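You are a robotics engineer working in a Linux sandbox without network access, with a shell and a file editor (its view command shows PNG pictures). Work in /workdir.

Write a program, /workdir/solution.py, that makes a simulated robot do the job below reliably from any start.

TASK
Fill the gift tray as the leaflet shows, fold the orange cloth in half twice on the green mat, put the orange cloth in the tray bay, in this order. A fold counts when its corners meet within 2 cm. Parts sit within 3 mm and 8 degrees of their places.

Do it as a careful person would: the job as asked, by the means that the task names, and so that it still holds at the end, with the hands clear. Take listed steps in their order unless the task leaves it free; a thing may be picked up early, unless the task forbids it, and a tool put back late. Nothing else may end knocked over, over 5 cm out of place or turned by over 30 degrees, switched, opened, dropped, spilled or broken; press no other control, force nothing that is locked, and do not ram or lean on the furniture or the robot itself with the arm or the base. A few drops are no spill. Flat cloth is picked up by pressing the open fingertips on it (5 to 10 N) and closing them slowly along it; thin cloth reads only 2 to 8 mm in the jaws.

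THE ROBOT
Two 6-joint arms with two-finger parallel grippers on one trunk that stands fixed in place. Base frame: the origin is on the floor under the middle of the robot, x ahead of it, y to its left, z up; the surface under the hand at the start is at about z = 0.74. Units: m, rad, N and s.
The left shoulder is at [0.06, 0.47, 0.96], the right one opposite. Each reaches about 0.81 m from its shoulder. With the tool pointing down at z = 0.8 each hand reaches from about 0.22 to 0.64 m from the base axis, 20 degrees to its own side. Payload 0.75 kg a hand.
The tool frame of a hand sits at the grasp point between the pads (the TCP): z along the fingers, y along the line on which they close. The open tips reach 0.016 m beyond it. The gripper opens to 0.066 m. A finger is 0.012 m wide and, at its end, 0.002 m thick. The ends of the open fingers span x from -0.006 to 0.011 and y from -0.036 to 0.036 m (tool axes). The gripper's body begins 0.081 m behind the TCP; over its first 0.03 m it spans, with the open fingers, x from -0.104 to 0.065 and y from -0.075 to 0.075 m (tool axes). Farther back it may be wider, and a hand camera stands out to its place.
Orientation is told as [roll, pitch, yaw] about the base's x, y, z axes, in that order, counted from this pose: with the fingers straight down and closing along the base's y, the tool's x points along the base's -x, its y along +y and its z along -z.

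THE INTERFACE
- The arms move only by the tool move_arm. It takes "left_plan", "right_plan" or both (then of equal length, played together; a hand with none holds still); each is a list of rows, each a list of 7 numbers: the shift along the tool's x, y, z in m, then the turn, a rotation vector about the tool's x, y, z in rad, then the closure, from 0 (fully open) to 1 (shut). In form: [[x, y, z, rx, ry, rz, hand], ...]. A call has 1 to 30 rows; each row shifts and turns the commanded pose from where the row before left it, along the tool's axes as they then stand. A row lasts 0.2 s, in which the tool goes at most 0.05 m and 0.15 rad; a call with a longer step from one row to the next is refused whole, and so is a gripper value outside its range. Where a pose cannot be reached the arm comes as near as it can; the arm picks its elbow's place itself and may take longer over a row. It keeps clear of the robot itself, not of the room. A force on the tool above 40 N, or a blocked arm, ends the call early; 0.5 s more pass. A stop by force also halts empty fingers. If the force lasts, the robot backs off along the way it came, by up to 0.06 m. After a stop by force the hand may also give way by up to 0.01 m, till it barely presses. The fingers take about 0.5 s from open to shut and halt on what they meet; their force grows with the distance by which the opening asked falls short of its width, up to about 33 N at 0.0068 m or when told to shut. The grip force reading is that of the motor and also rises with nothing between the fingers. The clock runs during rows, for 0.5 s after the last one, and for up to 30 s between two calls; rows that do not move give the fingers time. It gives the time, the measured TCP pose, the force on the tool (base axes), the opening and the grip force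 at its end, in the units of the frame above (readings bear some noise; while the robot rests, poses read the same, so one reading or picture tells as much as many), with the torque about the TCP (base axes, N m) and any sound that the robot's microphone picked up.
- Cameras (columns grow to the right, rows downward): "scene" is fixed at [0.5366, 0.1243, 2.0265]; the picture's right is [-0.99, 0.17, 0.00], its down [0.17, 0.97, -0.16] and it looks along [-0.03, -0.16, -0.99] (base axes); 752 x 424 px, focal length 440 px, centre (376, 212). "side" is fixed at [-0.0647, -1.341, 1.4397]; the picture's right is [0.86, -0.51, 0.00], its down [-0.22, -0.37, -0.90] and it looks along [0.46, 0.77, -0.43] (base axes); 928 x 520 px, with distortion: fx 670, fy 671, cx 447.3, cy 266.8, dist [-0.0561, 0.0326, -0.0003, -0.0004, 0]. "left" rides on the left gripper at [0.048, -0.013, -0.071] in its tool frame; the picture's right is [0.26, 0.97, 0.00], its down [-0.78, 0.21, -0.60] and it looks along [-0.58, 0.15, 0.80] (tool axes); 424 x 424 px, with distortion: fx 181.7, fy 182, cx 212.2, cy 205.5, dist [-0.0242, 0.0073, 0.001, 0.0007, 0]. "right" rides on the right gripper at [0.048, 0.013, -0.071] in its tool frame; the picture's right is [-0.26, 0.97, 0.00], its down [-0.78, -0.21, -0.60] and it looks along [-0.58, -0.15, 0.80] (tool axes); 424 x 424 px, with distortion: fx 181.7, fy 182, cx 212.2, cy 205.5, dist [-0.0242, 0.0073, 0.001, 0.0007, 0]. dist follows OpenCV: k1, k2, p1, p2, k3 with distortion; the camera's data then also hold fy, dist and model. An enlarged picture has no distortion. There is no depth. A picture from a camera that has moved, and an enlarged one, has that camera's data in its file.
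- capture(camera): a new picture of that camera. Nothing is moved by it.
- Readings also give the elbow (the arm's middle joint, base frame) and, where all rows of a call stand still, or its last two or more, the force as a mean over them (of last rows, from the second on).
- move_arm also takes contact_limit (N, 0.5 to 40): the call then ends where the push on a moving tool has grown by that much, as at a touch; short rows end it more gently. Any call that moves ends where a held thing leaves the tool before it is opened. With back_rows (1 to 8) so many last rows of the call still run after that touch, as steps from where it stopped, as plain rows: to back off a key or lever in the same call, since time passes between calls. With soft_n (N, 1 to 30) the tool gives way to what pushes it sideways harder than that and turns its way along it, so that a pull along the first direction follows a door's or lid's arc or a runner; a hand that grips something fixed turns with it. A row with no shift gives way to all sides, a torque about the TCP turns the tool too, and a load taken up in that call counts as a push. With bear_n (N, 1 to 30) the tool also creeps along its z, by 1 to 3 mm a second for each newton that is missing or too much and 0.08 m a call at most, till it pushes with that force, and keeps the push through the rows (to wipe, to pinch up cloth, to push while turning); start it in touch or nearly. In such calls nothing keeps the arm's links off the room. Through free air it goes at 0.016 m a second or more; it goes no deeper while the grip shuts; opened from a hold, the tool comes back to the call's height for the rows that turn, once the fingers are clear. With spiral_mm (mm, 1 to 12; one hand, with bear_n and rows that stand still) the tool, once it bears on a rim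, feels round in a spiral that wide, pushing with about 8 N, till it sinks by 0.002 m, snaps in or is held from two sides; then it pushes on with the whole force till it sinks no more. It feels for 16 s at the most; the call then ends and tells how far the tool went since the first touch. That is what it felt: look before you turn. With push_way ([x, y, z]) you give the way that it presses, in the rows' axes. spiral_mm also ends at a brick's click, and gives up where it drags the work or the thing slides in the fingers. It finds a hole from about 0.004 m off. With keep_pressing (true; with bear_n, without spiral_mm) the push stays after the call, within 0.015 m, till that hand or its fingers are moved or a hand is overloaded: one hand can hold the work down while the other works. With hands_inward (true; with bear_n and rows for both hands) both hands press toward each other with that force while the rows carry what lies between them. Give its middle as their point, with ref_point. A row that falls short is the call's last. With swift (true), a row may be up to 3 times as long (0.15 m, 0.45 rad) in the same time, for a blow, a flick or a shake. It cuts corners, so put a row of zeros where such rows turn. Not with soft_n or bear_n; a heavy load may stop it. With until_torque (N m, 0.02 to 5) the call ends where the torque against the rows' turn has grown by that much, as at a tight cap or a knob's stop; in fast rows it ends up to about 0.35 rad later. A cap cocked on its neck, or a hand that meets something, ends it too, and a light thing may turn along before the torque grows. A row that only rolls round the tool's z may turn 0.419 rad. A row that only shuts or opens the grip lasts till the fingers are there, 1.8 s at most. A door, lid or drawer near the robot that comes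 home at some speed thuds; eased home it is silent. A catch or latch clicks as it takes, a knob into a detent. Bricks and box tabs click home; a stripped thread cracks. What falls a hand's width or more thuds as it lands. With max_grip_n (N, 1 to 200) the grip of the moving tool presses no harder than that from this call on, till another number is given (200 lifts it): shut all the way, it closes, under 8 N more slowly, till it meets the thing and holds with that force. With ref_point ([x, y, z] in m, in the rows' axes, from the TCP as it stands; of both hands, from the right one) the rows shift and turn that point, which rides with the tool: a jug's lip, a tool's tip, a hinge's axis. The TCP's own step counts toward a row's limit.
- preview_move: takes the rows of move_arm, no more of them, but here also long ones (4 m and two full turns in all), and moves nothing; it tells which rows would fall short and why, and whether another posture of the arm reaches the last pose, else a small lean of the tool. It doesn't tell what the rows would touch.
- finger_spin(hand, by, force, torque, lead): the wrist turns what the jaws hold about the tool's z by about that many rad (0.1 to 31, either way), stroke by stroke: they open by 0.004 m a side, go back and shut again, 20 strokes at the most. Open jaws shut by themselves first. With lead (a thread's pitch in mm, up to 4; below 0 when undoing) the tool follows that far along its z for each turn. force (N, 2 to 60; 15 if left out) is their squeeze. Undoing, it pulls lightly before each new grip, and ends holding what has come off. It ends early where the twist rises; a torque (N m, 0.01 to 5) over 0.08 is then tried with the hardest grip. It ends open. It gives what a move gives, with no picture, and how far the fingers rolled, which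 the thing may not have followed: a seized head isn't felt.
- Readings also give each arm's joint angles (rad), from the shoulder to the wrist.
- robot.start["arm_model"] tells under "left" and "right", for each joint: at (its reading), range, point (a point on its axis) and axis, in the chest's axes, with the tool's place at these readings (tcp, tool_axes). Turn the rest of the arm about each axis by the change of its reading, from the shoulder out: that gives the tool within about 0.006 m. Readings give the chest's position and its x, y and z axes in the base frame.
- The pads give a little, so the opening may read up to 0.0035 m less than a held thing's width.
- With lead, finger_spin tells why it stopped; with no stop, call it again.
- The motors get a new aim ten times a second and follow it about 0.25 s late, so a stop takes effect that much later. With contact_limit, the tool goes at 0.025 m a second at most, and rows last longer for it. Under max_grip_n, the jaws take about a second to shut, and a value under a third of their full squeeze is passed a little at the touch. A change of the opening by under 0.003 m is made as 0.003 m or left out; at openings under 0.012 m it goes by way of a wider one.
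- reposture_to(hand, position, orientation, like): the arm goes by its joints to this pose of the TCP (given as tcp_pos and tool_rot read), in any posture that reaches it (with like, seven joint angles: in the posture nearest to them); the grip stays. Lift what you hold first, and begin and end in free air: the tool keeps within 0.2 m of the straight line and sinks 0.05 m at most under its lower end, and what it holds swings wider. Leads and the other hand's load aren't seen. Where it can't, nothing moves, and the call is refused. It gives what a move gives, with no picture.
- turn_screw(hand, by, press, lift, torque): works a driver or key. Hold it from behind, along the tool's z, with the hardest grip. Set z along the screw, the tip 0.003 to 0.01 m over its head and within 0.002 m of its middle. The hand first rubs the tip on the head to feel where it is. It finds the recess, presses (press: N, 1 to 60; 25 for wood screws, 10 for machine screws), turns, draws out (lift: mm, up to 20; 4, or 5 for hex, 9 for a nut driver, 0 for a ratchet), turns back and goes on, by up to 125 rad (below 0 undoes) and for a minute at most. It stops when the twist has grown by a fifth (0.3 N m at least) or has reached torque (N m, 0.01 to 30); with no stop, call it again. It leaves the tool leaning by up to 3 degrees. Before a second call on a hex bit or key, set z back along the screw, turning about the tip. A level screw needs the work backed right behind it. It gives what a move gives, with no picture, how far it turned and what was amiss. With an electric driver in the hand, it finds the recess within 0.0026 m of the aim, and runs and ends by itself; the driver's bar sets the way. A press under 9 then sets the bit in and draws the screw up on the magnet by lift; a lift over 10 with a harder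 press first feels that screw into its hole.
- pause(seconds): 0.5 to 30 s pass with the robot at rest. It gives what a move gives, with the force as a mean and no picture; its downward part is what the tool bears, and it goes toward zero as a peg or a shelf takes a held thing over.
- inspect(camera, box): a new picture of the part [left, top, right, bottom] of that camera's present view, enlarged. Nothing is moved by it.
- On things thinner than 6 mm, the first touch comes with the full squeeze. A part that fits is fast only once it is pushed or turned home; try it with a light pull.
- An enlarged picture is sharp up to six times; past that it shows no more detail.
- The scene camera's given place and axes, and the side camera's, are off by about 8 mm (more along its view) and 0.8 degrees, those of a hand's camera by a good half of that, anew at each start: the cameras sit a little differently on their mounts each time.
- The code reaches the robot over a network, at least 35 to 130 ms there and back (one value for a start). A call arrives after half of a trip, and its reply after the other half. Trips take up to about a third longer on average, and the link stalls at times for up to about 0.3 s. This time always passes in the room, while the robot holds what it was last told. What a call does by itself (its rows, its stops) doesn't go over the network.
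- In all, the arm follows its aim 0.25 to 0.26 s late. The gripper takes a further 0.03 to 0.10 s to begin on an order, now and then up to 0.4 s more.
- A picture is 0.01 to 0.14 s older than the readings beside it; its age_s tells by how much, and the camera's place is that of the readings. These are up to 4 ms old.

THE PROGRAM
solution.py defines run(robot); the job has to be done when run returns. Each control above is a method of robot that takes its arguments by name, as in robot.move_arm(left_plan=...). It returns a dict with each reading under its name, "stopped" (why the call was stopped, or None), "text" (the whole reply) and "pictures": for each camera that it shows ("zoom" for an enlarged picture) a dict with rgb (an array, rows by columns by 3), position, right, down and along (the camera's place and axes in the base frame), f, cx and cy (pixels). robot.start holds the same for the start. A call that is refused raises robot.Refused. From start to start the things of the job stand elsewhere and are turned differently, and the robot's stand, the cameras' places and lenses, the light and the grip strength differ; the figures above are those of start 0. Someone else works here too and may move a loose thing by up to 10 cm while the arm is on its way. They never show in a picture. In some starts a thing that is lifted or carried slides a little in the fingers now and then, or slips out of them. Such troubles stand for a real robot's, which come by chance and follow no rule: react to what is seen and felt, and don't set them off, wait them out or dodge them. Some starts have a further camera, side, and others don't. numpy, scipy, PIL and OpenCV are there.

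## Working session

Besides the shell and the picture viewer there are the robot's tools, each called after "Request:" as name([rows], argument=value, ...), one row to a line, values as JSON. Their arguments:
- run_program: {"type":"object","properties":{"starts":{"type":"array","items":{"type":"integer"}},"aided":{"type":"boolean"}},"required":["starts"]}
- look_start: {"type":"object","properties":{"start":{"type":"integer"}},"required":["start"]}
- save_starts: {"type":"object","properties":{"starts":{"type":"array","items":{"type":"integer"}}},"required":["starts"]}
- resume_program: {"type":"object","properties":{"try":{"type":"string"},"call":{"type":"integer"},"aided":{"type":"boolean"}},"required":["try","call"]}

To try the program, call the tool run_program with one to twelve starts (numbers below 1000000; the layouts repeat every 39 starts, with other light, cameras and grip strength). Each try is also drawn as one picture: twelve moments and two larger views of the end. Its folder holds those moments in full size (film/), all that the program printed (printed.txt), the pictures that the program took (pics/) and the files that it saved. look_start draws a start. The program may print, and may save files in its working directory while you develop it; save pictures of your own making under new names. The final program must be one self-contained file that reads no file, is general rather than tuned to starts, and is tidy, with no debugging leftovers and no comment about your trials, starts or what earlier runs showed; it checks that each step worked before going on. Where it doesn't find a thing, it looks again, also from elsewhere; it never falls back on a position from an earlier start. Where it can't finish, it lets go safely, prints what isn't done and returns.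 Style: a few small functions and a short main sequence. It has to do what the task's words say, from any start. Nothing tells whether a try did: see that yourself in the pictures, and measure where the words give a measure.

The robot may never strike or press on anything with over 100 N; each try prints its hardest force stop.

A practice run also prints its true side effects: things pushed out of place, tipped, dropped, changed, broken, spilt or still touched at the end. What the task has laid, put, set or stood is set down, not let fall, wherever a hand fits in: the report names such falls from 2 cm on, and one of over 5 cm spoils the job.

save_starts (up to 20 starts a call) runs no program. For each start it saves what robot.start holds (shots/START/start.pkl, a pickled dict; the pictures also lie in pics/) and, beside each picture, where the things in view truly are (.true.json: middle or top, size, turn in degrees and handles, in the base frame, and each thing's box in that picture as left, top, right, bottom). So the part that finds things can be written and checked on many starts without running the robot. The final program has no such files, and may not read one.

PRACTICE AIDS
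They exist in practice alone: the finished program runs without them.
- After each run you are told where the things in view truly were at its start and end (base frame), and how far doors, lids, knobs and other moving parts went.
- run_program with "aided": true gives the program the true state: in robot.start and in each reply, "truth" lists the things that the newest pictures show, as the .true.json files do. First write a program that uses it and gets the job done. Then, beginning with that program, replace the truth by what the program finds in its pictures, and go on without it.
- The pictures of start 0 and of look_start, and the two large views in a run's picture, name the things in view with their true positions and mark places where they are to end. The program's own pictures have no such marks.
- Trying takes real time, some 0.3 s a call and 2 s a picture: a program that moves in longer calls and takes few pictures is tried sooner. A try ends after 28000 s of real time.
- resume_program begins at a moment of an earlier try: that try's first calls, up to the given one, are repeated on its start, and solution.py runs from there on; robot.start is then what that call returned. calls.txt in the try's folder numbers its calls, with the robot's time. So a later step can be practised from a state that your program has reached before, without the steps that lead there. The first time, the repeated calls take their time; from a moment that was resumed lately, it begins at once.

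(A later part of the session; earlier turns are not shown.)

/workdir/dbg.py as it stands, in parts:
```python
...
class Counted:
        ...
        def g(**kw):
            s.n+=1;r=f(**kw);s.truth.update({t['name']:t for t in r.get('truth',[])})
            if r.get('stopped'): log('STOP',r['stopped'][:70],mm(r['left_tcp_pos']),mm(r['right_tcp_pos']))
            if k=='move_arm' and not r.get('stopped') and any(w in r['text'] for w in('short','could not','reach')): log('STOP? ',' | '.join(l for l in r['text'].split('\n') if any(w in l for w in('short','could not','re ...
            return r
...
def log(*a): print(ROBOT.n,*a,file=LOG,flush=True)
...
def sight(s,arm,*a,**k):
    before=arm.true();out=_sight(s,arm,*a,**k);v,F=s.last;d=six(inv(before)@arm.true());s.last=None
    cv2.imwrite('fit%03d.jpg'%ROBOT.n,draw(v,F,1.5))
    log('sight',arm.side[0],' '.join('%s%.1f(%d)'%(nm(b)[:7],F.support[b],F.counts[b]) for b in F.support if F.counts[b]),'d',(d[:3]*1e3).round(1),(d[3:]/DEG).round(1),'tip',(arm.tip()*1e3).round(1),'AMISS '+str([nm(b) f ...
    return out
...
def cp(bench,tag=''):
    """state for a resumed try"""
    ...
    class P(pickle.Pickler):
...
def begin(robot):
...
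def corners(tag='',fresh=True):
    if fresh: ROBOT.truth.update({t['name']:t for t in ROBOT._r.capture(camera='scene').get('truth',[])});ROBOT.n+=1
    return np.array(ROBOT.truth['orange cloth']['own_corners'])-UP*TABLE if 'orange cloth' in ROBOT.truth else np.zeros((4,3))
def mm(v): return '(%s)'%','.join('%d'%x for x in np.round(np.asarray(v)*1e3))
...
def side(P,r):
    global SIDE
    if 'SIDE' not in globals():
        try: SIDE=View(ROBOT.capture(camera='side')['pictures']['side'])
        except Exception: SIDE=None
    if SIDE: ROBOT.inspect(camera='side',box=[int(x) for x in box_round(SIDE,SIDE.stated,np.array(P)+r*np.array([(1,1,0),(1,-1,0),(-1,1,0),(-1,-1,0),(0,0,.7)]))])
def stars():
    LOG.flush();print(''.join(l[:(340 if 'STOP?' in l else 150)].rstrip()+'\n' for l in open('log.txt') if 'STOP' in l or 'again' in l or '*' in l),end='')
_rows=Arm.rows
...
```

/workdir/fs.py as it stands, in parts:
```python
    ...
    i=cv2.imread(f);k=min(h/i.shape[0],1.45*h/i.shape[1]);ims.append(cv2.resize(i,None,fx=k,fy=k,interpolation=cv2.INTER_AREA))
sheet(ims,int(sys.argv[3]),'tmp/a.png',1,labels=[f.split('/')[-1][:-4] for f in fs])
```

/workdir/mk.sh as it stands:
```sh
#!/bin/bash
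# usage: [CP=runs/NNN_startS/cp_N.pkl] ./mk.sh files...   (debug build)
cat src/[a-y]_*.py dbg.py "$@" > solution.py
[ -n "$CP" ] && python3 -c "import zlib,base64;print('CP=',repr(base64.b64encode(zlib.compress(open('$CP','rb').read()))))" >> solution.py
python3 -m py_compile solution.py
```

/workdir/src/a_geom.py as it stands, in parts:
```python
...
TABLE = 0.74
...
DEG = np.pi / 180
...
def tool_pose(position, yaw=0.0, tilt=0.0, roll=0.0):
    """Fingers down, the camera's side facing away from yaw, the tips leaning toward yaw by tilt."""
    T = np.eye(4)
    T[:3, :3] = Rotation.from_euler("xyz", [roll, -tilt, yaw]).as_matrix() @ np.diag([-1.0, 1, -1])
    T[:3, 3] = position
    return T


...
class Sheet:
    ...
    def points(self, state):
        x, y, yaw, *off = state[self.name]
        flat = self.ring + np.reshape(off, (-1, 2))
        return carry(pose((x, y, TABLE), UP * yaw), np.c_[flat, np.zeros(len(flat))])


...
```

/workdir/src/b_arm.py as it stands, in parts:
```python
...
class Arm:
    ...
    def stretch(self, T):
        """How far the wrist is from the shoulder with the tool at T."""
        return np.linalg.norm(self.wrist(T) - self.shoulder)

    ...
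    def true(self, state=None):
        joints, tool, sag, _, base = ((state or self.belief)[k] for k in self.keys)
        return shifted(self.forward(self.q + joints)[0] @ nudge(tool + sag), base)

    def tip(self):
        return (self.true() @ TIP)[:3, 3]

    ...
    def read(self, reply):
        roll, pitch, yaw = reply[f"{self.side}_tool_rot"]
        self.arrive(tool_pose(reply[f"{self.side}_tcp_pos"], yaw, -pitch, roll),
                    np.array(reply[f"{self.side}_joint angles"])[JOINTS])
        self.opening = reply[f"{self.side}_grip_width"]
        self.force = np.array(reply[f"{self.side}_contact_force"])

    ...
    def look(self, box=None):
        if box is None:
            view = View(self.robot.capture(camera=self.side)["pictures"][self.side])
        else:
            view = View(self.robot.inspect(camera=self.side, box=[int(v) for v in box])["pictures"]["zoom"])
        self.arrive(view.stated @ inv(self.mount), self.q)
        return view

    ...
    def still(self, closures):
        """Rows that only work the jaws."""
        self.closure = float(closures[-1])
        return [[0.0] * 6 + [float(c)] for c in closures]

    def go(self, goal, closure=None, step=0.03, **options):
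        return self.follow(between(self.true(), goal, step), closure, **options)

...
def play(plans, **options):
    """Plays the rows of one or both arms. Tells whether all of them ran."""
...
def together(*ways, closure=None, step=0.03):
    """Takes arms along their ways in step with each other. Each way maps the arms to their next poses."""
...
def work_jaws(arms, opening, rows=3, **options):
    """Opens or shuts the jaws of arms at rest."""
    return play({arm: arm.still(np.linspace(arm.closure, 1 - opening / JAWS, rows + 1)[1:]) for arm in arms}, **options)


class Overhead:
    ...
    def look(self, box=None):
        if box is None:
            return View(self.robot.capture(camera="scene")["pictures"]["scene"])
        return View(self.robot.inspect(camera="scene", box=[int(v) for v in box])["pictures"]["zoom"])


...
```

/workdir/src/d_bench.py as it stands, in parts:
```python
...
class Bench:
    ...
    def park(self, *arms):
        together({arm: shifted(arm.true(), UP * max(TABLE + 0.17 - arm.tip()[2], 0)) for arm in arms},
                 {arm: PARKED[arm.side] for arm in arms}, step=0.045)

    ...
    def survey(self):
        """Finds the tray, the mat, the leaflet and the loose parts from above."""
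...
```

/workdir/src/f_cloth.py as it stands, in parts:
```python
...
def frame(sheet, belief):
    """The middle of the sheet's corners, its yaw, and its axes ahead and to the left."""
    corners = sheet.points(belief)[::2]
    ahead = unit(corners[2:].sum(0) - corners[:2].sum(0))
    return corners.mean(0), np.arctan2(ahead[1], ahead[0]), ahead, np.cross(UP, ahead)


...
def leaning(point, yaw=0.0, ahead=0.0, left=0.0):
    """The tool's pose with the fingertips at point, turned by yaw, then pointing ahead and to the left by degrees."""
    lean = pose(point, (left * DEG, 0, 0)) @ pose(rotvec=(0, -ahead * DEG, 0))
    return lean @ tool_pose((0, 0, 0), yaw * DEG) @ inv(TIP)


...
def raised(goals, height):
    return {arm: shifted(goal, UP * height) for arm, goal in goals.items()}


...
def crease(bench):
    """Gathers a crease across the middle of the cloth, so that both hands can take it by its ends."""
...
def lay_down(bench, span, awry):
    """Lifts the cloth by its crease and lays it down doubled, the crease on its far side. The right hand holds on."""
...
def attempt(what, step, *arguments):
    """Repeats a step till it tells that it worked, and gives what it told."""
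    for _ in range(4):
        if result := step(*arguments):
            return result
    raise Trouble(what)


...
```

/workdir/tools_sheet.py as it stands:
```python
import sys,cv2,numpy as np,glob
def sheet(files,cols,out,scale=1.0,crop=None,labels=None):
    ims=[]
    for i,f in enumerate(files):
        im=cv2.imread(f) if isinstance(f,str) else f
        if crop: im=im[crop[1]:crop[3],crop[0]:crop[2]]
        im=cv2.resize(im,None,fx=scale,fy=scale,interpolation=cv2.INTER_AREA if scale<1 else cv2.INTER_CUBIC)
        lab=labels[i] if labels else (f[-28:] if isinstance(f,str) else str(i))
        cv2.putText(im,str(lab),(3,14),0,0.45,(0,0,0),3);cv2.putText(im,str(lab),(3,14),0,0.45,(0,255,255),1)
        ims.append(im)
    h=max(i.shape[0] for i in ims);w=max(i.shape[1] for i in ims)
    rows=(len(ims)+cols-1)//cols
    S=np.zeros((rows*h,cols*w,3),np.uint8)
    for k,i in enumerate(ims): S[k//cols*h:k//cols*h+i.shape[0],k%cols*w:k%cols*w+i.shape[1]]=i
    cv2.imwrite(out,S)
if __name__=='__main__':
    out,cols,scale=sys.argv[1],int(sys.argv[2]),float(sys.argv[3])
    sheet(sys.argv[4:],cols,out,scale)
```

```bash
cd /workdir; for s in 0 9 20 16 26 37; do echo "== $s"; grep -E "^[0-9]+ (\+|WRIST)" runs/137_start$s/log.txt | grep -v "tip seen" | cut -c1-135 | grep -v "WRIST left 5[0-9] 0.5[5-9]" ; done
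```

```text
== 0
185 + flat True (-4,2) (-4,2) (-2,2) (-3,3)
197 + creased 0.0 (-4,3) (-3,0) (-2,2) (-3,3)
218 + tri 3 (-7,4,5) C2 (362,-124,22) C1 (-3,12,-6)
221 + shut tip (371,-109,32) C1 (-6,7,8) C2 (-5,-8,9) C3 (332,207) C0 (19,14,1) [0.0015, 0.0016]
230 + alone grip (6,8,-5) hd 1.9 K (1,0,-4) (0,15,-1) J (-3,2) (20,13,0) len 0.331
233 + J (-3,1) (21,12,0) (327,172,0)
237 + turned C3 (327,174,0) (23,17,0) (2,-10,19) (3,8,18) max 39 open 0.22 w [0.0014, 0.0197]
245 + fold (375,57,740) [ 0. 16.  0.]
250 + shut C3 (326,171,0) (24,19,0) (-6,-11,0) (-8,7,1) max 42 open 0.2 w [0.0124, 0.0023]
253 + drag C3 (309,-302,6) (11,7,4) (-11,-22,2) (-13,-5,9) max 36 open 0.16 w [0.0124, 0.0023]
== 9
198 + flat True (-3,-1) (-3,0) (-4,-1) (-3,-1)
210 + creased 0.7000000000000001 (-1,0) (-2,-1) (-2,-2) (-2,-1)
231 + tri 2 (-8,1,8) C2 (371,-112,6) C1 (7,2,5)
234 + shut tip (386,-97,22) C1 (-1,-6,4) C2 (-3,-5,6) C3 (342,221) C0 (5,-2,1) [0.0017, 0.0017]
243 + alone grip (7,6,-5) hd -0.4 K (1,-1,7) (2,-1,-2) J (-3,-1) (4,-3,1) len 0.331
246 + J (-3,-1) (5,-3,1) (342,171,0)
250 + turned C3 (342,173,0) (6,-1,1) (9,10,13) (8,10,15) max 19 open 0.22 w [0.0017, 0.0197]
258 + fold (379,50,740) [ 0. 13.  0.]
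263 + shut C3 (339,171,0) (4,0,1) (-1,7,1) (-4,7,0) max 10 open 0.2 w [0.0116, 0.0026]
266 + drag C3 (300,-204,5) (-6,-13,1) (-8,-9,0) (-3,-8,2) max 14 open 0.17 w [0.0116, 0.0026]
== 20
228 + flat True (-2,3) (2,3) (2,6) (-1,6)
240 + creased 0.0 (-1,5) (1,3) (2,6) (-14,5)
261 + tri 3 (1,4,0) C2 (360,-128,16) C1 (2,8,-2)
264 + shut tip (382,-111,23) C1 (-13,-6,10) C2 (-15,-13,12) C3 (322,203) C0 (8,5,1) [0.0018, 0.0016]
273 + alone grip (16,13,-5) hd -0.3 K (0,3,-6) (3,7,-2) J (-2,5) (7,3,1) len 0.335
276 + J (-2,4) (8,3,1) (327,176,0)
280 + turned C3 (326,177,0) (11,6,1) (9,-1,22) (9,13,23) max 27 open 0.23 w [0.0018, 0.0196]
288 + fold (372,58,740) [ 0. 16.  0.]
293 + shut C3 (325,176,0) (11,6,1) (3,-3,7) (2,10,10) max 14 open 0.21 w [0.0118, 0.0022]
296 + drag C3 (329,-404,7) (-5,-1,4) (-10,-10,5) (-10,2,15) max 18 open 0.15 w [0.0118, 0.0022]
== 16
179 + flat True (0,-1) (2,-1) (3,-2) (2,0)
191 + creased 0.30000000000000004 (3,1) (2,-3) (3,-2) (3,0)
212 + tri 3 (9,3,-15) C2 (359,-114,15) C1 (-1,-3,2)
215 + shut tip (394,-96,8) C1 (-16,-19,19) C2 (-19,-14,16) C3 (331,215) C0 (-4,-4,1) [0.0018, 0.0016]
224 + alone grip (22,17,-5) hd 0.2 K (3,-5,-4) (3,-4,3) J (-9,-7) (-11,-6,1) len 0.328
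227 + J (-9,-7) (-10,-6,1) (324,160,0)
231 + turned C3 (323,160,0) (-8,0,0) (-1,6,26) (3,6,29) max 31 open 0.22 w [0.0018, 0.0196]
239 + fold (355,35,740) [0. 5. 0.]
244 + shut C3 (321,160,0) (-8,-1,0) (-11,7,1) (-15,6,1) max 16 open 0.19 w [0.012, 0.0024]
247 + drag C3 (312,-207,5) (-18,-5,0) (-11,5,0) (-30,-2,0) max 30 open 0.17 w [0.012, 0.0024]
== 26
196 + flat True (4,2) (3,1) (4,0) (5,1)
208 + creased 0.0 (5,4) (3,-1) (5,-1) (3,3)
219 + creased 0.0 (5,5) (3,1) (5,-2) (6,4)
240 + tri 3 (-20,10,7) C2 (390,-111,0) C1 (-23,9,0)
243 + shut tip (381,-108,25) C1 (-14,5,-25) C2 (10,-3,-25) C3 (352,222) C0 (-7,7,1) [0.0367, 0.0017]
255 + tri 3 (-26,10,5) C2 (399,-110,0) C1 (-30,7,0)
258 + shut tip (405,-81,10) C1 (-18,-12,-10) C2 (0,-23,-10) C3 (352,218) C0 (-7,8,1) [0.0, 0.0017]
269 + tri 3 (-30,12,-7) C2 (395,-103,8) C1 (-32,7,-8)
272 + shut tip (393,-85,20) C1 (-14,0,-20) C2 (7,-16,-15) C3 (353,215) C0 (-7,9,1) [0.0358, 0.0017]
283 + tri 3 (-34,26,-2) C2 (395,-104,9) C1 (-21,15,-9)
286 + shut tip (391,-59,12) C1 (-7,-13,-2) C2 (21,-37,-8) C3 (353,214) C0 (-7,9,1) [0.0017, 0.0017]
294 + alone grip (2,10,-5) hd -0.3 K (-54,-17,36) (-57,-19,29) J (-12,5) (-18,1,0) len 0.329
297 + J (-19,0) (-24,-3,0) (356,171,0)
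301 + turned C3 (356,172,0) (-25,-2,0) (-17,2,9) (-70,-162,4) max 176 open 0.25 w [0.0017, 0.0199]
309 + fold (369,0,740) [0. 5. 0.]
314 + shut C3 (354,167,0) (-23,0,0) (2,4,1) (-73,-167,7) max 186 open 0.23 w [0.0115, 0.002]
317 + drag C3 (352,-318,13) (-7,22,18) (32,17,32) (-16,-101,-8) max 133 open 0.19 w [0.0115, 0.002]
== 37
182 + flat True (-4,4) (-1,3) (0,5) (-1,6)
194 + creased 0.0 (-2,5) (-1,3) (0,5) (-2,7)
215 + tri 3 (-1,4,3) C2 (364,-116,2) C1 (3,7,1)
218 + shut tip (381,-102,11) C1 (-8,-5,5) C2 (-10,-17,-11) C3 (338,216) C0 (-6,8,0) [0.0014, 0.0018]
227 + alone grip (-11,0,-5) hd 2.4 K (8,14,47) (-11,9,44) J (-9,10) (-8,6,1) len 0.334
230 + J (-11,10) (-12,7,0) (352,182,0)
234 + turned C3 (346,183,0) (-16,7,0) (-14,20,17) (-78,-187,4) max 217 open 0.31 w [0.0011, 0.0198]
242 + fold (341,-7,740) [0. 5. 0.]
247 + shut C3 (345,180,0) (-17,8,0) (5,26,0) (-82,-182,8) max 225 open 0.3 w [0.0122, 0.0014]
247 WRIST right 14 0.53 [  8.  13. 143.  -6.  14.  13.]
250 + drag C3 (280,-249,22) (-15,22,-13) (18,40,18) (-31,-175,-3) max 221 open 0.28 w [0.0122, 0.0014]
251 WRIST right 15 0.248 [  9.   2. 143.  -3.  25.  11.]
```

```bash
cd /workdir && cat > /tmp/v.py <<'E'
import sys,glob,re
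sys.path.insert(0,'/workdir')
from tools_sheet import *
run,h=sys.argv[1],int(sys.argv[2]);starts=sys.argv[3].split(',');tag=sys.argv[4];lo,hi=map(int,sys.argv[5].split(':'));kinds=sys.argv[6].split('+')
ims=[];labs=[];cols=0
rows=[]
for s in starts:
    d=glob.glob(f'runs/{run}_start{s}')[0]
    n=[int(l.split()[0]) for l in open(d+'/log.txt') if tag in l][0]
    calls=open(d+'/calls.txt').read()
    fs=sorted(f for k in kinds for f in glob.glob(d+f'/pics/*_{k}.png'))
    print(s,n,[f.split('/')[-1][:-4] for f in fs if n+lo<=int(f.split('/')[-1][:3])<=n+hi])
    rows.append([f for f in fs if n+lo<=int(f.split('/')[-1][:3])<=n+hi])
cols=max(map(len,rows))
for r in rows:
    for f in r+[None]*(cols-len(r)):
        i=cv2.imread(f) if f else np.zeros((h,h,3),np.uint8);k=min(h/i.shape[0],1.3*h/i.shape[1]);ims.append(cv2.resize(i,None,fx=k,fy=k,interpolation=cv2.INTER_AREA));labs.append(f[14:].replace('/pics','').replace('.png','') if f else '')
sheet(ims,cols,'tmp/a.png',1,labels=labs)
E
cp /tmp/v.py vv.py; python3 vv.py 137 250 0,9,16,26,37 '+ tri' -9:5 left+right+zoom
```

```text
0 218 ['210_zoom', '212_left', '214_left']
9 231 ['222_zoom', '225_left', '227_left']
16 212 ['204_left', '206_left', '216_zoom']
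26 240 ['235_zoom', '238_left', '239_right']
37 215 ['206_zoom', '208_left', '210_left', '220_zoom']
```

View /workdir/tmp/a.png

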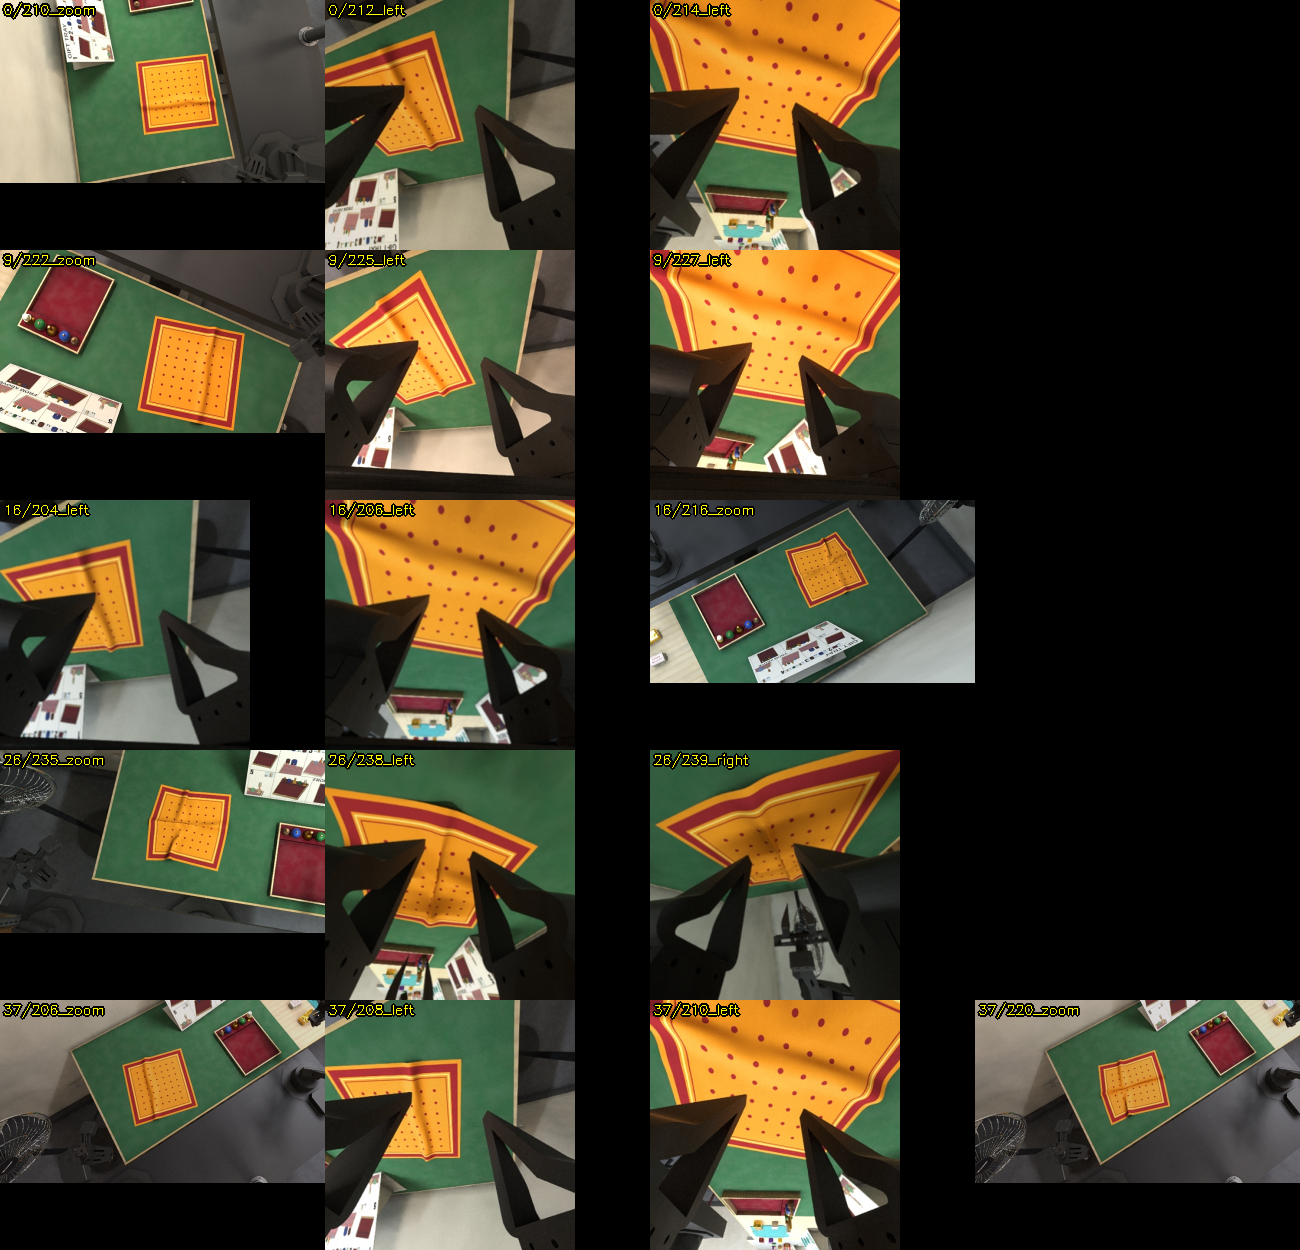

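```bash
cd /workdir && cat > vv.py <<'E'
import sys,glob,re
from tools_sheet import *
# vv.py RUN H STARTS EXPR   EXPR uses L,R,Z,S (lists of left,right,zoom,scene files) and after(f,list)
run,h=sys.argv[1],int(sys.argv[2]);rows=[]
def after(f,l): return [g for g in l if g.split('/')[-1]>f.split('/')[-1]]
def before(f,l): return [g for g in l if g.split('/')[-1]<f.split('/')[-1]]
for s in sys.argv[3].split(','):
    d=sorted(glob.glob(f'runs/{run}_start{s}'.replace('runs/-','runs/*')))[-1]
    L,R,Z,S=[sorted(glob.glob(d+f'/pics/*_{k}.png')) for k in('left','right','zoom','scene')];F=sorted(glob.glob(d+'/fit*.jpg'))
    rows.append(eval(sys.argv[4]))
cols=int(sys.argv[5]) if len(sys.argv)>5 else max(map(len,rows));ims=[];labs=[]
for r in rows:
    for f in r+[None]*(cols-len(r) if len(sys.argv)<6 else 0):
        i=cv2.imread(f) if f else np.zeros((h,h,3),np.uint8);k=min(h/i.shape[0],1.25*h/i.shape[1]);ims.append(cv2.resize(i,None,fx=k,fy=k,interpolation=cv2.INTER_AREA));labs.append(f[14:].replace('/pics','')[:-4] if f else '')
sheet(ims,cols,'tmp/a.png',1,labels=labs)
E
python3 vv.py 137 230 0,9,16,26,37 '(lambda r:[r]+after(r,L)[1:4:2]+after(r,Z)[:1])([f for f in R if f>L[2]][1 if s!="26" else 2])'
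```

```text
(no output)
```

View /workdir/tmp/a.png

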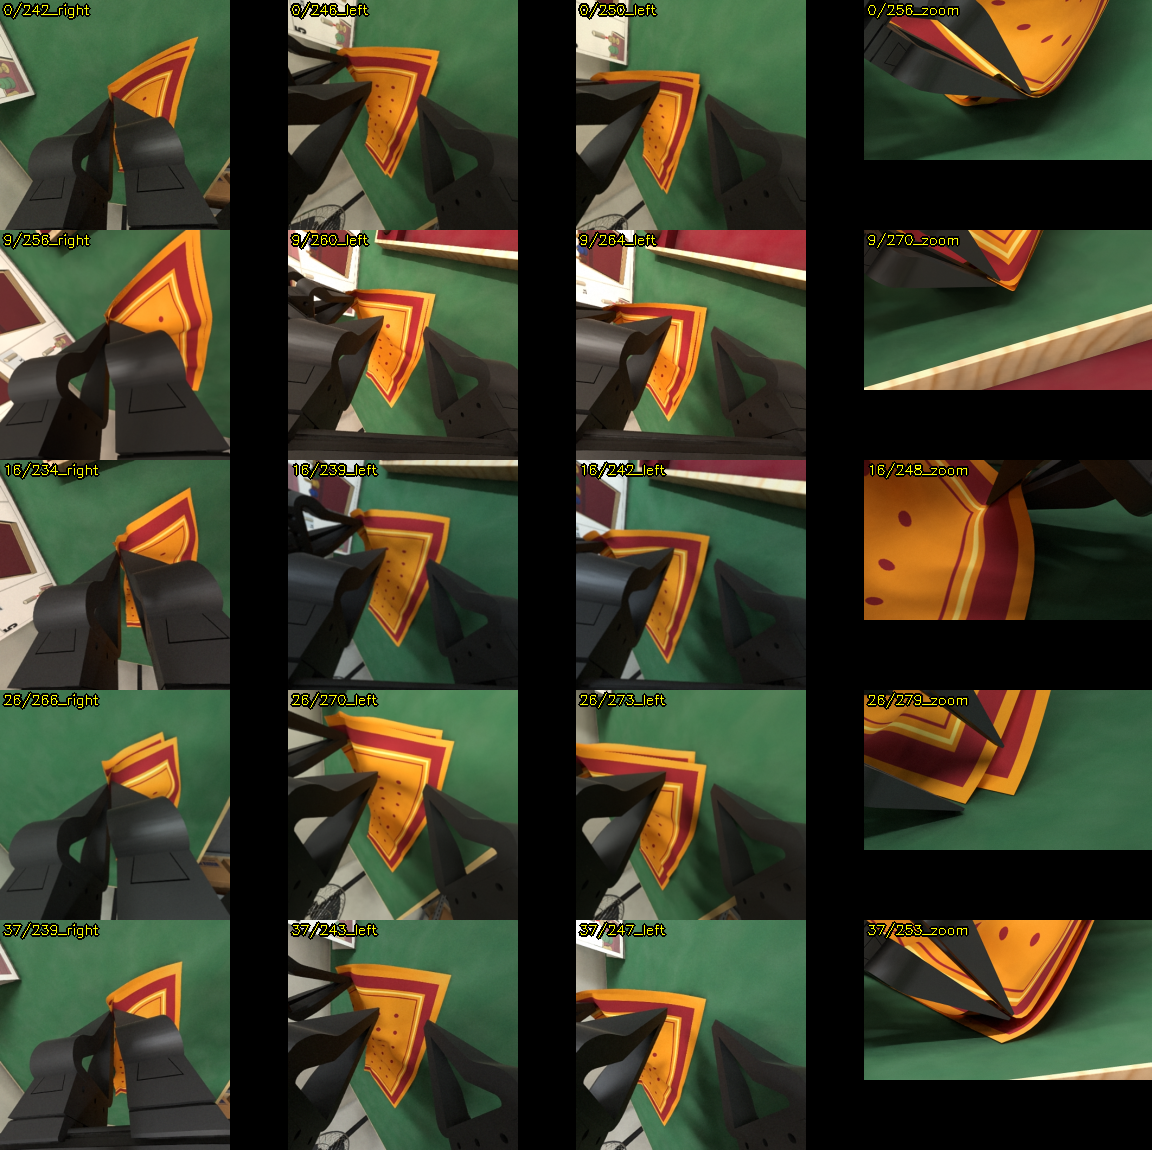

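```bash
cd /workdir && cat > t1.py <<'E'
_pc=press_and_close
def press_and_close(goals,opening,force,rows):
    b=BENCH;sh=SHEET[-1]
    def rel(tag):
        C=corners();P=sh.points(b.belief);_,_,ah,le=frame(sh,b.belief);out=[]
        for a in goals:
            i=(0,6) if a is b.left else (2,4);j=(0,3) if a is b.left else (1,2)
            mid=P[list(i)].mean(0) if len(goals)>1 else P[::2].mean(0)
            out+=[a.side[0],'%.1f'%(1e3*(a.tip()-mid)@ah),'z%.0f'%(1e3*(a.tip()[2]-TABLE)),'roll %.1f'%(np.arcsin(a.true()[2,1])/DEG),'w%.0f'%(1e3*a.opening),'C',*['%.0f'%(1e3*(C[k]-C0[k])@ah) for k in j]]
        log('*',tag,*out)
    C0=corners()
    together(raised(goals, 0.012), step=0.015);rel('low')
    import copy;keep=copy.deepcopy((dict(b.belief),b.belief.cov))
    for a in goals: b.sight(a,sh.hems)
    rel('seen')
    together(raised(goals, 0.002), step=0.004)
    play({arm: arm.still([arm.closure] * 3) for arm in goals}, bear_n=force);rel('press')
    for a in goals: a.look()
    work_jaws(goals, opening, rows, bear_n=force);rel('shut')
    for a in goals: a.look()
SHEET=[];_fc=find_cloth
def find_cloth(b): SHEET.append(_fc(b));return SHEET[-1]
def sails(b,awry):
    for h,lf in((.09,-10),(.105,-10),(.105,-20),(.12,-20)):
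        T=leaning((.455,-.06,TABLE+h),100,7,lf)@awry;b.right.go(T,step=.012);C=corners();log('* sail',h,lf,'%.3f'%b.right.stretch(T),mm(C[2]),mm(C[1]-C[2]))
def run(robot):
    global BENCH
    BENCH=b=begin(robot);b.park(*b.arms);b.survey()
    x,y=b.belief['tray'][:2]
    for p,yaw,tilt in(((.32,y,.93),0,10),((.38,y+.17,.9),60,0)):
        b.right.go(tool_pose(p,yaw*DEG,tilt*DEG),step=.045);b.sight(b.right)
    b.park(b.right);cp(b,'filled')
    crease(b);span,awry=attempt('',take_by_crease,b);lay_down(b,span,awry);b.awry=awry;cp(b,'fold1');sails(b,awry)
    stars()
E
sed -i 's/^def stars():/def stars(show=True):/; s/LOG.flush();print(/LOG.flush();show and print(/' dbg.py; sed -i 's/^    stars()/    stars(False)/' t1.py; ./mk.sh t1.py
```

```text
(no output)
```

Request:
run_program(starts=[0,26,37,2,21,30], aided=true)

```text
start 0: the program ran to its end; ended at 79 s after 62 calls; force stops 0; side effects: gift cloth is still touched; picture: runs/138_start0/film.png
truly, at the start (base frame, m): incense stand middle [0.468, -0.21, 0.757], turned -124.0 degrees; blue powder jar middle [0.315, -0.227, 0.765], turned -81.0 degrees; brass bell middle [0.558, -0.192, 0.779], turned -79.0 degrees; green powder jar middle [0.501, -0.125, 0.765], turned -156.0 degrees; brass candlestick middle [0.375, -0.098, 0.763], turned -52.0 degrees; white candle middle [0.251, -0.197, 0.765], turned 13.0 degrees; stubby incense stick middle [0.426, -0.217, 0.758], turned 46.0 degrees; orange cloth middle [0.4, 0.147, 0.742], its own corners [[0.238, 0.32, 0.74], [0.222, -0.01, 0.74], [0.561, -0.027, 0.74], [0.578, 0.303, 0.74]], 100% lying open; green mat top [0.547, -0.08, 0.74], turned -90.0 degrees; tray bay top [0.365, -0.385, 0.745], turned -90.0 degrees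; red-lined gift tray middle [0.396, -0.385, 0.752], turned -90.0 degrees
truly, at the end (base frame, m): incense stand middle [0.468, -0.21, 0.757], turned -124.0 degrees; blue powder jar middle [0.315, -0.227, 0.765], turned -81.0 degrees; brass bell middle [0.558, -0.192, 0.779], turned -79.0 degrees; green powder jar middle [0.501, -0.125, 0.765], turned -156.0 degrees; brass candlestick middle [0.375, -0.098, 0.763], turned -52.0 degrees; white candle middle [0.251, -0.197, 0.765], turned 13.0 degrees; stubby incense stick middle [0.426, -0.217, 0.758], turned 46.0 degrees; orange cloth middle [0.408, 0.037, 0.768], its own corners [[0.334, 0.201, 0.741], [0.33, -0.126, 0.788], [0.332, -0.131, 0.793], [0.337, 0.197, 0.74]], 40% lying open; green mat top [0.547, -0.08, 0.74], turned -90.0 degrees; tray bay top [0.365, -0.385, 0.745], turned -90.0 degrees; red-lined gift tray middle [0.396, -0.385, 0.752], turned -90.0 degrees; leaflet middle [0.763, -0.252, 0.873], turned -88.0 degrees; floor fan vanes middle [0.447, 0.785, 0.99], turned to 0.0 degrees (shut 0.0, open 180.0)
truly, parts that move: floor fan vanes turns from 0 (shut) to 180 (open) degrees: 0 at the start, 0 to 0 on the way, 0 at the end; teal box lid flap turns from 90 (shut) to 0 (open) degrees: 0 at the start, 0 to 0 on the way, 0 at the end

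start 26: the program ran to its end; ended at 79 s after 62 calls; force stops 0; side effects: gift cloth is still touched; picture: runs/138_start26/film.png
truly, at the start (base frame, m): incense stand middle [0.64, -0.279, 0.757], turned 61.0 degrees; blue powder jar middle [0.573, -0.253, 0.765], turned -34.0 degrees; brass bell middle [0.311, -0.193, 0.779], turned 134.0 degrees; green powder jar middle [0.404, -0.229, 0.765], turned 25.0 degrees; brass candlestick middle [0.429, -0.147, 0.763], turned -25.0 degrees; white candle middle [0.499, -0.204, 0.765], turned -28.0 degrees; stubby incense stick middle [0.668, -0.196, 0.758], turned -98.0 degrees; orange cloth middle [0.529, 0.063, 0.742], its own corners [[0.359, 0.227, 0.74], [0.359, -0.102, 0.74], [0.699, -0.103, 0.74], [0.699, 0.227, 0.74]], 100% lying open; green mat top [0.597, -0.13, 0.74], turned -90.0 degrees; tray bay top [0.415, -0.435, 0.745], turned -90.0 degrees; red-lined gift tray middle [0.446, -0.435, 0.752], turned -90.0 degrees
truly, at the end (base frame, m): incense stand middle [0.64, -0.279, 0.757], turned 61.0 degrees; blue powder jar middle [0.573, -0.253, 0.765], turned -34.0 degrees; brass bell middle [0.311, -0.193, 0.779], turned 134.0 degrees; green powder jar middle [0.404, -0.229, 0.765], turned 25.0 degrees; brass candlestick middle [0.429, -0.147, 0.763], turned -25.0 degrees; white candle middle [0.499, -0.204, 0.765], turned -28.0 degrees; stubby incense stick middle [0.668, -0.196, 0.758], turned -98.0 degrees; orange cloth middle [0.409, 0.036, 0.77], its own corners [[0.331, 0.192, 0.74], [0.372, -0.13, 0.757], [0.376, -0.138, 0.752], [0.332, 0.193, 0.74]], 37% lying open; green mat top [0.597, -0.13, 0.74], turned -90.0 degrees; tray bay top [0.415, -0.435, 0.745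], turned -90.0 degrees; floor fan vanes middle [0.497, 0.734, 0.99], turned to 0.0 degrees (shut 0.0, open 180.0); red-lined gift tray middle [0.446, -0.435, 0.752], turned -90.0 degrees
truly, parts that move: floor fan vanes turns from 0 (shut) to 180 (open) degrees: 0 at the start, 0 to 0 on the way, 0 at the end

start 37: the program ran to its end; ended at 76 s after 62 calls; force stops 0; side effects: gift cloth is still touched; picture: runs/138_start37/film.png
truly, at the start (base frame, m): incense stand middle [0.612, -0.227, 0.757], turned 54.0 degrees; blue powder jar middle [0.353, -0.111, 0.765], turned 151.0 degrees; brass bell middle [0.451, -0.144, 0.779], turned -65.0 degrees; green powder jar middle [0.58, -0.1, 0.765], turned 102.0 degrees; brass candlestick middle [0.271, -0.143, 0.763], turned -175.0 degrees; white candle middle [0.367, -0.216, 0.765], turned 24.0 degrees; stubby incense stick middle [0.325, -0.173, 0.758], turned -76.0 degrees; orange cloth middle [0.453, 0.147, 0.742], its own corners [[0.332, 0.35, 0.74], [0.246, 0.032, 0.74], [0.574, -0.058, 0.74], [0.66, 0.261, 0.74]], 100% lying open; green mat top [0.547, -0.08, 0.74], turned -90.0 degrees; tray bay top [0.365, -0.385, 0.745], turned -90.0 degrees; red-lined gift tray middle [0.396, -0.385, 0.752], turned -90.0 degrees; leaflet middle [0.777, -0.313, 0.873], turned -84.0 degrees
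truly, at the end (base frame, m): incense stand middle [0.612, -0.227, 0.757], turned 54.0 degrees; blue powder jar middle [0.353, -0.111, 0.765], turned 151.0 degrees; brass bell middle [0.451, -0.144, 0.779], turned -65.0 degrees; green powder jar middle [0.58, -0.1, 0.765], turned 102.0 degrees; brass candlestick middle [0.271, -0.143, 0.763], turned -175.0 degrees; white candle middle [0.367, -0.216, 0.765], turned 24.0 degrees; stubby incense stick middle [0.325, -0.173, 0.758], turned -76.0 degrees; orange cloth middle [0.412, 0.039, 0.767], its own corners [[0.341, 0.202, 0.741], [0.396, -0.113, 0.74], [0.408, -0.113, 0.74], [0.342, 0.201, 0.74]], 38% lying open; green mat top [0.547, -0.08, 0.74], turned -90.0 degrees; tray bay top [0.365, -0.385, 0.745], turned -90.0 degrees; red-lined gift tray middle [0.396, -0.385, 0.752], turned -90.0 degrees; floor fan vanes middle [0.447, 0.785, 0.99], turned to 0.0 degrees (shut 0.0, open 180.0); leaflet middle [0.777, -0.313, 0.873], turned -84.0 degrees
truly, parts that move: floor fan vanes turns from 0 (shut) to 180 (open) degrees: 0 at the start, 0 to 0 on the way, 0 at the end; teal box lid flap turns from 90 (shut) to 0 (open) degrees: 0 at the start, 0 to 0 on the way, 0 at the end

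start 2: the program ran to its end; ended at 104 s after 84 calls; force stops 0; side effects: gift cloth is still touched; picture: runs/138_start2/film.png
truly, at the start (base frame, m): incense stand middle [0.601, -0.203, 0.757], turned -21.0 degrees; blue powder jar middle [0.372, -0.249, 0.765], turned -67.0 degrees; brass bell middle [0.476, -0.261, 0.779], turned 106.0 degrees; green powder jar middle [0.256, -0.228, 0.765], turned 7.0 degrees; brass candlestick middle [0.311, -0.165, 0.763], turned -98.0 degrees; white candle middle [0.548, -0.214, 0.765], turned -125.0 degrees; stubby incense stick middle [0.307, -0.244, 0.758], turned 132.0 degrees; orange cloth middle [0.407, 0.073, 0.742], its own corners [[0.226, 0.225, 0.74], [0.249, -0.104, 0.74], [0.588, -0.081, 0.74], [0.565, 0.249, 0.74]], 100% lying open; green mat top [0.547, -0.13, 0.74], turned -90.0 degrees; tray bay top [0.365, -0.435, 0.745], turned -90.0 degrees; red-lined gift tray middle [0.396, -0.435, 0.752], turned -90.0 degrees
truly, at the end (base frame, m): incense stand middle [0.601, -0.203, 0.757], turned -21.0 degrees; blue powder jar middle [0.372, -0.249, 0.765], turned -67.0 degrees; brass bell middle [0.476, -0.261, 0.779], turned 106.0 degrees; green powder jar middle [0.256, -0.228, 0.765], turned 7.0 degrees; brass candlestick middle [0.311, -0.165, 0.763], turned -98.0 degrees; white candle middle [0.548, -0.214, 0.765], turned -125.0 degrees; stubby incense stick middle [0.307, -0.244, 0.758], turned 132.0 degrees; orange cloth middle [0.414, 0.036, 0.769], its own corners [[0.348, 0.205, 0.741], [0.39, -0.109, 0.74], [0.416, -0.122, 0.758], [0.353, 0.197, 0.74]], 36% lying open; green mat top [0.547, -0.13, 0.74], turned -90.0 degrees; tray bay top [0.365, -0.435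, 0.745], turned -90.0 degrees; floor fan vanes middle [0.447, 0.735, 0.99], turned to 0.0 degrees (shut 0.0, open 180.0); red-lined gift tray middle [0.396, -0.435, 0.752], turned -90.0 degrees; leaflet middle [0.789, -0.344, 0.873], turned -88.0 degrees
truly, parts that move: floor fan vanes turns from 0 (shut) to 180 (open) degrees: 0 at the start, 0 to 0 on the way, 0 at the end; teal box lid flap turns from 90 (shut) to 0 (open) degrees: 0 at the start, 0 to 0 on the way, 0 at the end

start 21: the program ran to its end; ended at 95 s after 62 calls; force stops 0; side effects: gift cloth is still touched; picture: runs/138_start21/film.png
truly, at the start (base frame, m): incense stand middle [0.586, -0.159, 0.757], turned -109.0 degrees; blue powder jar middle [0.254, -0.215, 0.765], turned -44.0 degrees; brass bell middle [0.452, -0.237, 0.779], turned -36.0 degrees; green powder jar middle [0.527, -0.233, 0.765], turned 28.0 degrees; brass candlestick middle [0.275, -0.154, 0.763], turned 95.0 degrees; white candle middle [0.37, -0.26, 0.765], turned -4.0 degrees; stubby incense stick middle [0.513, -0.284, 0.758], turned -85.0 degrees; orange cloth middle [0.483, 0.07, 0.742], its own corners [[0.296, 0.215, 0.74], [0.332, -0.113, 0.74], [0.67, -0.077, 0.74], [0.634, 0.252, 0.74]], 100% lying open; green mat top [0.547, -0.13, 0.74], turned -90.0 degrees; tray bay top [0.365, -0.435, 0.745], turned -90.0 degrees; red-lined gift tray middle [0.396, -0.435, 0.752], turned -90.0 degrees
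truly, at the end (base frame, m): incense stand middle [0.586, -0.159, 0.757], turned -109.0 degrees; blue powder jar middle [0.254, -0.215, 0.765], turned -44.0 degrees; brass bell middle [0.452, -0.237, 0.779], turned -36.0 degrees; green powder jar middle [0.527, -0.233, 0.765], turned 28.0 degrees; brass candlestick middle [0.275, -0.154, 0.763], turned 95.0 degrees; white candle middle [0.37, -0.26, 0.765], turned -4.0 degrees; stubby incense stick middle [0.513, -0.284, 0.758], turned -85.0 degrees; orange cloth middle [0.406, 0.038, 0.767], its own corners [[0.321, 0.197, 0.741], [0.396, -0.123, 0.74], [0.4, -0.125, 0.741], [0.332, 0.195, 0.74]], 38% lying open; green mat top [0.547, -0.13, 0.74], turned -90.0 degrees; tray bay top [0.365, -0.435, 0.745], turned -90.0 degrees; floor fan vanes middle [0.447, 0.734, 0.99], turned to 0.0 degrees (shut 0.0, open 180.0); red-lined gift tray middle [0.396, -0.435, 0.752], turned -90.0 degrees; leaflet middle [0.755, -0.335, 0.873], turned -84.0 degrees
truly, parts that move: floor fan vanes turns from 0 (shut) to 180 (open) degrees: 0 at the start, 0 to 0 on the way, 0 at the end; teal box lid flap turns from 90 (shut) to 0 (open) degrees: 0 at the start, 0 to 0 on the way, 0 at the end

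start 30: the program ran to its end; ended at 78 s after 62 calls; force stops 0; side effects: gift cloth is still touched; picture: runs/138_start30/film.png
truly, at the start (base frame, m): incense stand middle [0.526, -0.207, 0.757], turned -169.0 degrees; blue powder jar middle [0.605, -0.418, 0.765], turned 145.0 degrees; brass bell middle [0.572, -0.301, 0.779], turned 139.0 degrees; green powder jar middle [0.358, -0.265, 0.765], turned -14.0 degrees; brass candlestick middle [0.279, -0.298, 0.763], turned -128.0 degrees; white candle middle [0.461, -0.225, 0.765], turned -2.0 degrees; stubby incense stick middle [0.427, -0.302, 0.758], turned 3.0 degrees; orange cloth middle [0.439, 0.009, 0.742], its own corners [[0.257, 0.16, 0.74], [0.282, -0.168, 0.74], [0.621, -0.144, 0.74], [0.596, 0.185, 0.74]], 100% lying open; green mat top [0.547, -0.18, 0.74], turned -90.0 degrees; tray bay top [0.365, -0.485, 0.745], turned -90.0 degrees; red-lined gift tray middle [0.396, -0.485, 0.752], turned -90.0 degrees; leaflet middle [0.768, -0.468, 0.873], turned -82.0 degrees
truly, at the end (base frame, m): incense stand middle [0.526, -0.207, 0.757], turned -169.0 degrees; blue powder jar middle [0.605, -0.418, 0.765], turned 145.0 degrees; brass bell middle [0.572, -0.301, 0.779], turned 139.0 degrees; green powder jar middle [0.358, -0.265, 0.765], turned -14.0 degrees; brass candlestick middle [0.279, -0.298, 0.763], turned -128.0 degrees; white candle middle [0.461, -0.225, 0.765], turned -2.0 degrees; stubby incense stick middle [0.427, -0.302, 0.758], turned 3.0 degrees; orange cloth middle [0.411, 0.038, 0.766], its own corners [[0.331, 0.197, 0.741], [0.349, -0.132, 0.783], [0.348, -0.136, 0.778], [0.332, 0.196, 0.74]], 37% lying open; green mat top [0.547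, -0.18, 0.74], turned -90.0 degrees; tray bay top [0.365, -0.485, 0.745], turned -90.0 degrees; floor fan vanes middle [0.447, 0.684, 0.99], turned to 0.0 degrees (shut 0.0, open 180.0); red-lined gift tray middle [0.396, -0.485, 0.752], turned -90.0 degrees
truly, parts that move: floor fan vanes turns from 0 (shut) to 180 (open) degrees: 0 at the start, 0 to 0 on the way, 0 at the end
```

```bash
cd /workdir; for d in runs/138*; do echo "== $d"; grep -E "^[0-9]+ (\*|STOP)" $d/log.txt | cut -d' ' -f3- | cut -c1-110; done
```

```text
== runs/138_start0
low l 1.6 z12 roll -0.2 w50 C 0 0
seen l 0.3 z11 roll -0.2 w50 C 0 0
press l 1.5 z1 roll 0.4 w50 C 1 -0
shut l 1.6 z1 roll 0.5 w8 C 7 -1
low l -0.7 z10 roll -0.2 w42 C 0 0 r 2.1 z11 roll -0.5 w42 C 0 0
seen l -1.9 z9 roll -0.5 w42 C 0 0 r 1.6 z11 roll -0.6 w42 C 0 0
press l 0.3 z1 roll -0.1 w42 C -1 1 r 2.7 z4 roll -0.2 w42 C 1 1
shut l 0.7 z1 roll -0.2 w2 C 21 -26 r 4.4 z4 roll -0.1 w2 C 28 -19
FOLD1 0.291 right (308,-27,1) (-3,6,1) left (306,310,1) (-3,1,1) w [0.0196, 0.0016]
sail 0.09 -10 0.588 (336,-107,39) (-2,4,-4)
sail 0.105 -10 0.590 (339,-111,43) (-3,5,-4)
sail 0.105 -20 0.616 (331,-124,44) (-2,5,-4)
sail 0.12 -20 0.619 (333,-131,53) (-3,5,-5)
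== runs/138_start2
low l -1.5 z13 roll -0.2 w50 C 0 0
seen l -1.4 z13 roll -0.2 w50 C 0 0
press l 1.6 z2 roll 0.6 w50 C 0 0
shut l 2.5 z2 roll 0.7 w8 C 10 2
low l 1.0 z11 roll 0.1 w42 C 0 0 r 0.8 z10 roll -0.4 w42 C 0 0
seen l 0.6 z13 roll -0.6 w42 C 0 0 r 1.9 z10 roll -0.2 w42 C 0 0
press l 0.7 z4 roll 0.2 w42 C -2 0 r -1.3 z4 roll 0.2 w42 C 1 0
shut l -0.9 z4 roll 0.4 w0 C 22 -6 r -0.2 z4 roll -0.3 w0 C 19 -23
no pinch [0.0, 0.0]
low l -1.6 z11 roll -0.3 w42 C 0 0 r -0.9 z10 roll 0.0 w42 C 0 0
seen l -1.8 z11 roll -0.4 w42 C 0 0 r 0.6 z9 roll 0.1 w42 C 0 0
press l 1.1 z2 roll 0.4 w42 C -1 0 r -0.1 z4 roll -0.1 w42 C 0 0
shut l 1.8 z2 roll 0.4 w2 C 20 -19 r 1.0 z4 roll -0.2 w2 C 17 -19
FOLD1 0.294 right (324,-31,0) (-21,10,0) left (314,306,1) (-5,6,1) w [0.0196, 0.0018]
sail 0.09 -10 0.588 (405,-104,0) (-48,11,1)
sail 0.105 -10 0.590 (428,-104,5) (-57,2,-5)
sail 0.105 -20 0.616 (431,-110,5) (-41,5,-5)
sail 0.12 -20 0.619 (416,-121,18) (-26,12,-18)
== runs/138_start21
low l 1.2 z12 roll -0.0 w50 C 0 0
seen l 0.2 z11 roll 0.1 w50 C 0 0
press l 2.1 z6 roll 0.4 w50 C 0 0
shut l 3.0 z6 roll 0.6 w8 C 3 -5
low l 2.2 z15 roll 0.5 w42 C 0 0 r 3.6 z12 roll -0.7 w42 C 0 0
seen l 0.9 z14 roll 0.5 w42 C 0 0 r 4.2 z11 roll -0.6 w42 C 0 0
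press l 1.4 z2 roll 0.0 w42 C 0 1 r 0.8 z5 roll -0.1 w42 C 0 0
shut l 4.1 z3 roll 0.5 w2 C 25 -21 r 0.6 z5 roll -0.2 w2 C 27 -27
FOLD1 0.290 right (310,-30,1) (0,2,1) left (288,308,1) (-9,1,1) w [0.0198, 0.0015]
sail 0.09 -10 0.587 (366,-105,0) (-5,2,0)
sail 0.105 -10 0.590 (375,-111,0) (-4,2,0)
sail 0.105 -20 0.616 (398,-102,0) (-6,-1,0)
sail 0.12 -20 0.618 (401,-123,1) (-5,1,-1)
== runs/138_start26
low l -4.0 z11 roll -0.2 w50 C 0 0
seen l -2.6 z9 roll -0.0 w50 C 0 0
press l 3.4 z3 roll 0.8 w50 C 1 1
shut l 7.0 z3 roll 1.3 w8 C 13 -4
low l -0.3 z14 roll -0.1 w42 C 0 0 r -0.4 z14 roll -0.3 w42 C 0 0
seen l 0.2 z13 roll 0.0 w42 C 0 0 r 0.6 z13 roll -0.2 w42 C 0 0
press l 1.8 z2 roll 0.5 w42 C 1 1 r 0.3 z4 roll -0.1 w42 C 1 2
shut l 3.1 z2 roll 0.9 w2 C 24 -8 r 4.4 z5 roll -0.6 w2 C 32 -18
FOLD1 0.292 right (309,-32,1) (12,6,1) left (298,301,1) (-1,-4,1) w [0.0196, 0.0017]
sail 0.09 -10 0.588 (355,-108,0) (5,7,6)
sail 0.105 -10 0.590 (379,-117,0) (2,8,6)
sail 0.105 -20 0.616 (389,-117,0) (-20,-5,9)
sail 0.12 -20 0.619 (375,-138,12) (-3,8,5)
== runs/138_start30
low l 1.4 z12 roll 0.3 w50 C 0 0
seen l 1.8 z11 roll 0.4 w50 C 0 0
press l -0.7 z2 roll 0.2 w50 C 0 0
shut l -0.7 z2 roll 0.0 w7 C 6 -5
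low l 0.2 z12 roll -0.1 w42 C 0 0 r 3.0 z10 roll 0.1 w42 C 0 0
seen l 1.0 z11 roll -0.2 w42 C 0 0 r 2.6 z9 roll -0.1 w42 C 0 0
press l 0.3 z2 roll 0.3 w42 C 0 0 r 2.2 z3 roll -0.3 w42 C 0 -0
shut l -0.8 z2 roll 0.2 w2 C 24 -26 r 1.9 z3 roll -0.2 w2 C 33 -32
FOLD1 0.295 right (316,-24,1) (7,2,1) left (306,314,1) (0,0,1) w [0.0195, 0.0015]
sail 0.09 -10 0.588 (358,-99,0) (4,2,3)
sail 0.105 -10 0.590 (379,-108,0) (2,3,5)
sail 0.105 -20 0.616 (353,-123,18) (2,2,4)
sail 0.12 -20 0.619 (347,-135,39) (1,3,6)
== runs/138_start37
low l 0.8 z13 roll 0.5 w50 C 0 0
seen l 0.6 z12 roll 0.6 w50 C 0 0
press l 1.9 z2 roll 0.5 w50 C 0 0
shut l 5.1 z2 roll 0.8 w7 C 9 -1
low l 3.0 z13 roll 0.2 w42 C 0 0 r -0.9 z14 roll -0.3 w42 C 0 0
seen l 3.0 z12 roll 0.1 w42 C 0 0 r 0.5 z13 roll -0.3 w42 C 0 0
press l 0.6 z2 roll 0.2 w42 C 0 -0 r 0.1 z5 roll -0.0 w42 C 0 0
shut l 0.2 z2 roll 0.3 w1 C 27 -25 r -0.4 z5 roll -0.0 w1 C 25 -25
FOLD1 0.290 right (314,-29,1) (1,8,1) left (303,306,1) (0,1,1) w [0.0194, 0.0018]
sail 0.09 -10 0.587 (354,-93,5) (1,2,1)
sail 0.105 -10 0.590 (380,-105,1) (0,4,0)
sail 0.105 -20 0.616 (397,-104,0) (-12,3,0)
sail 0.12 -20 0.618 (408,-113,0) (-12,0,0)
```

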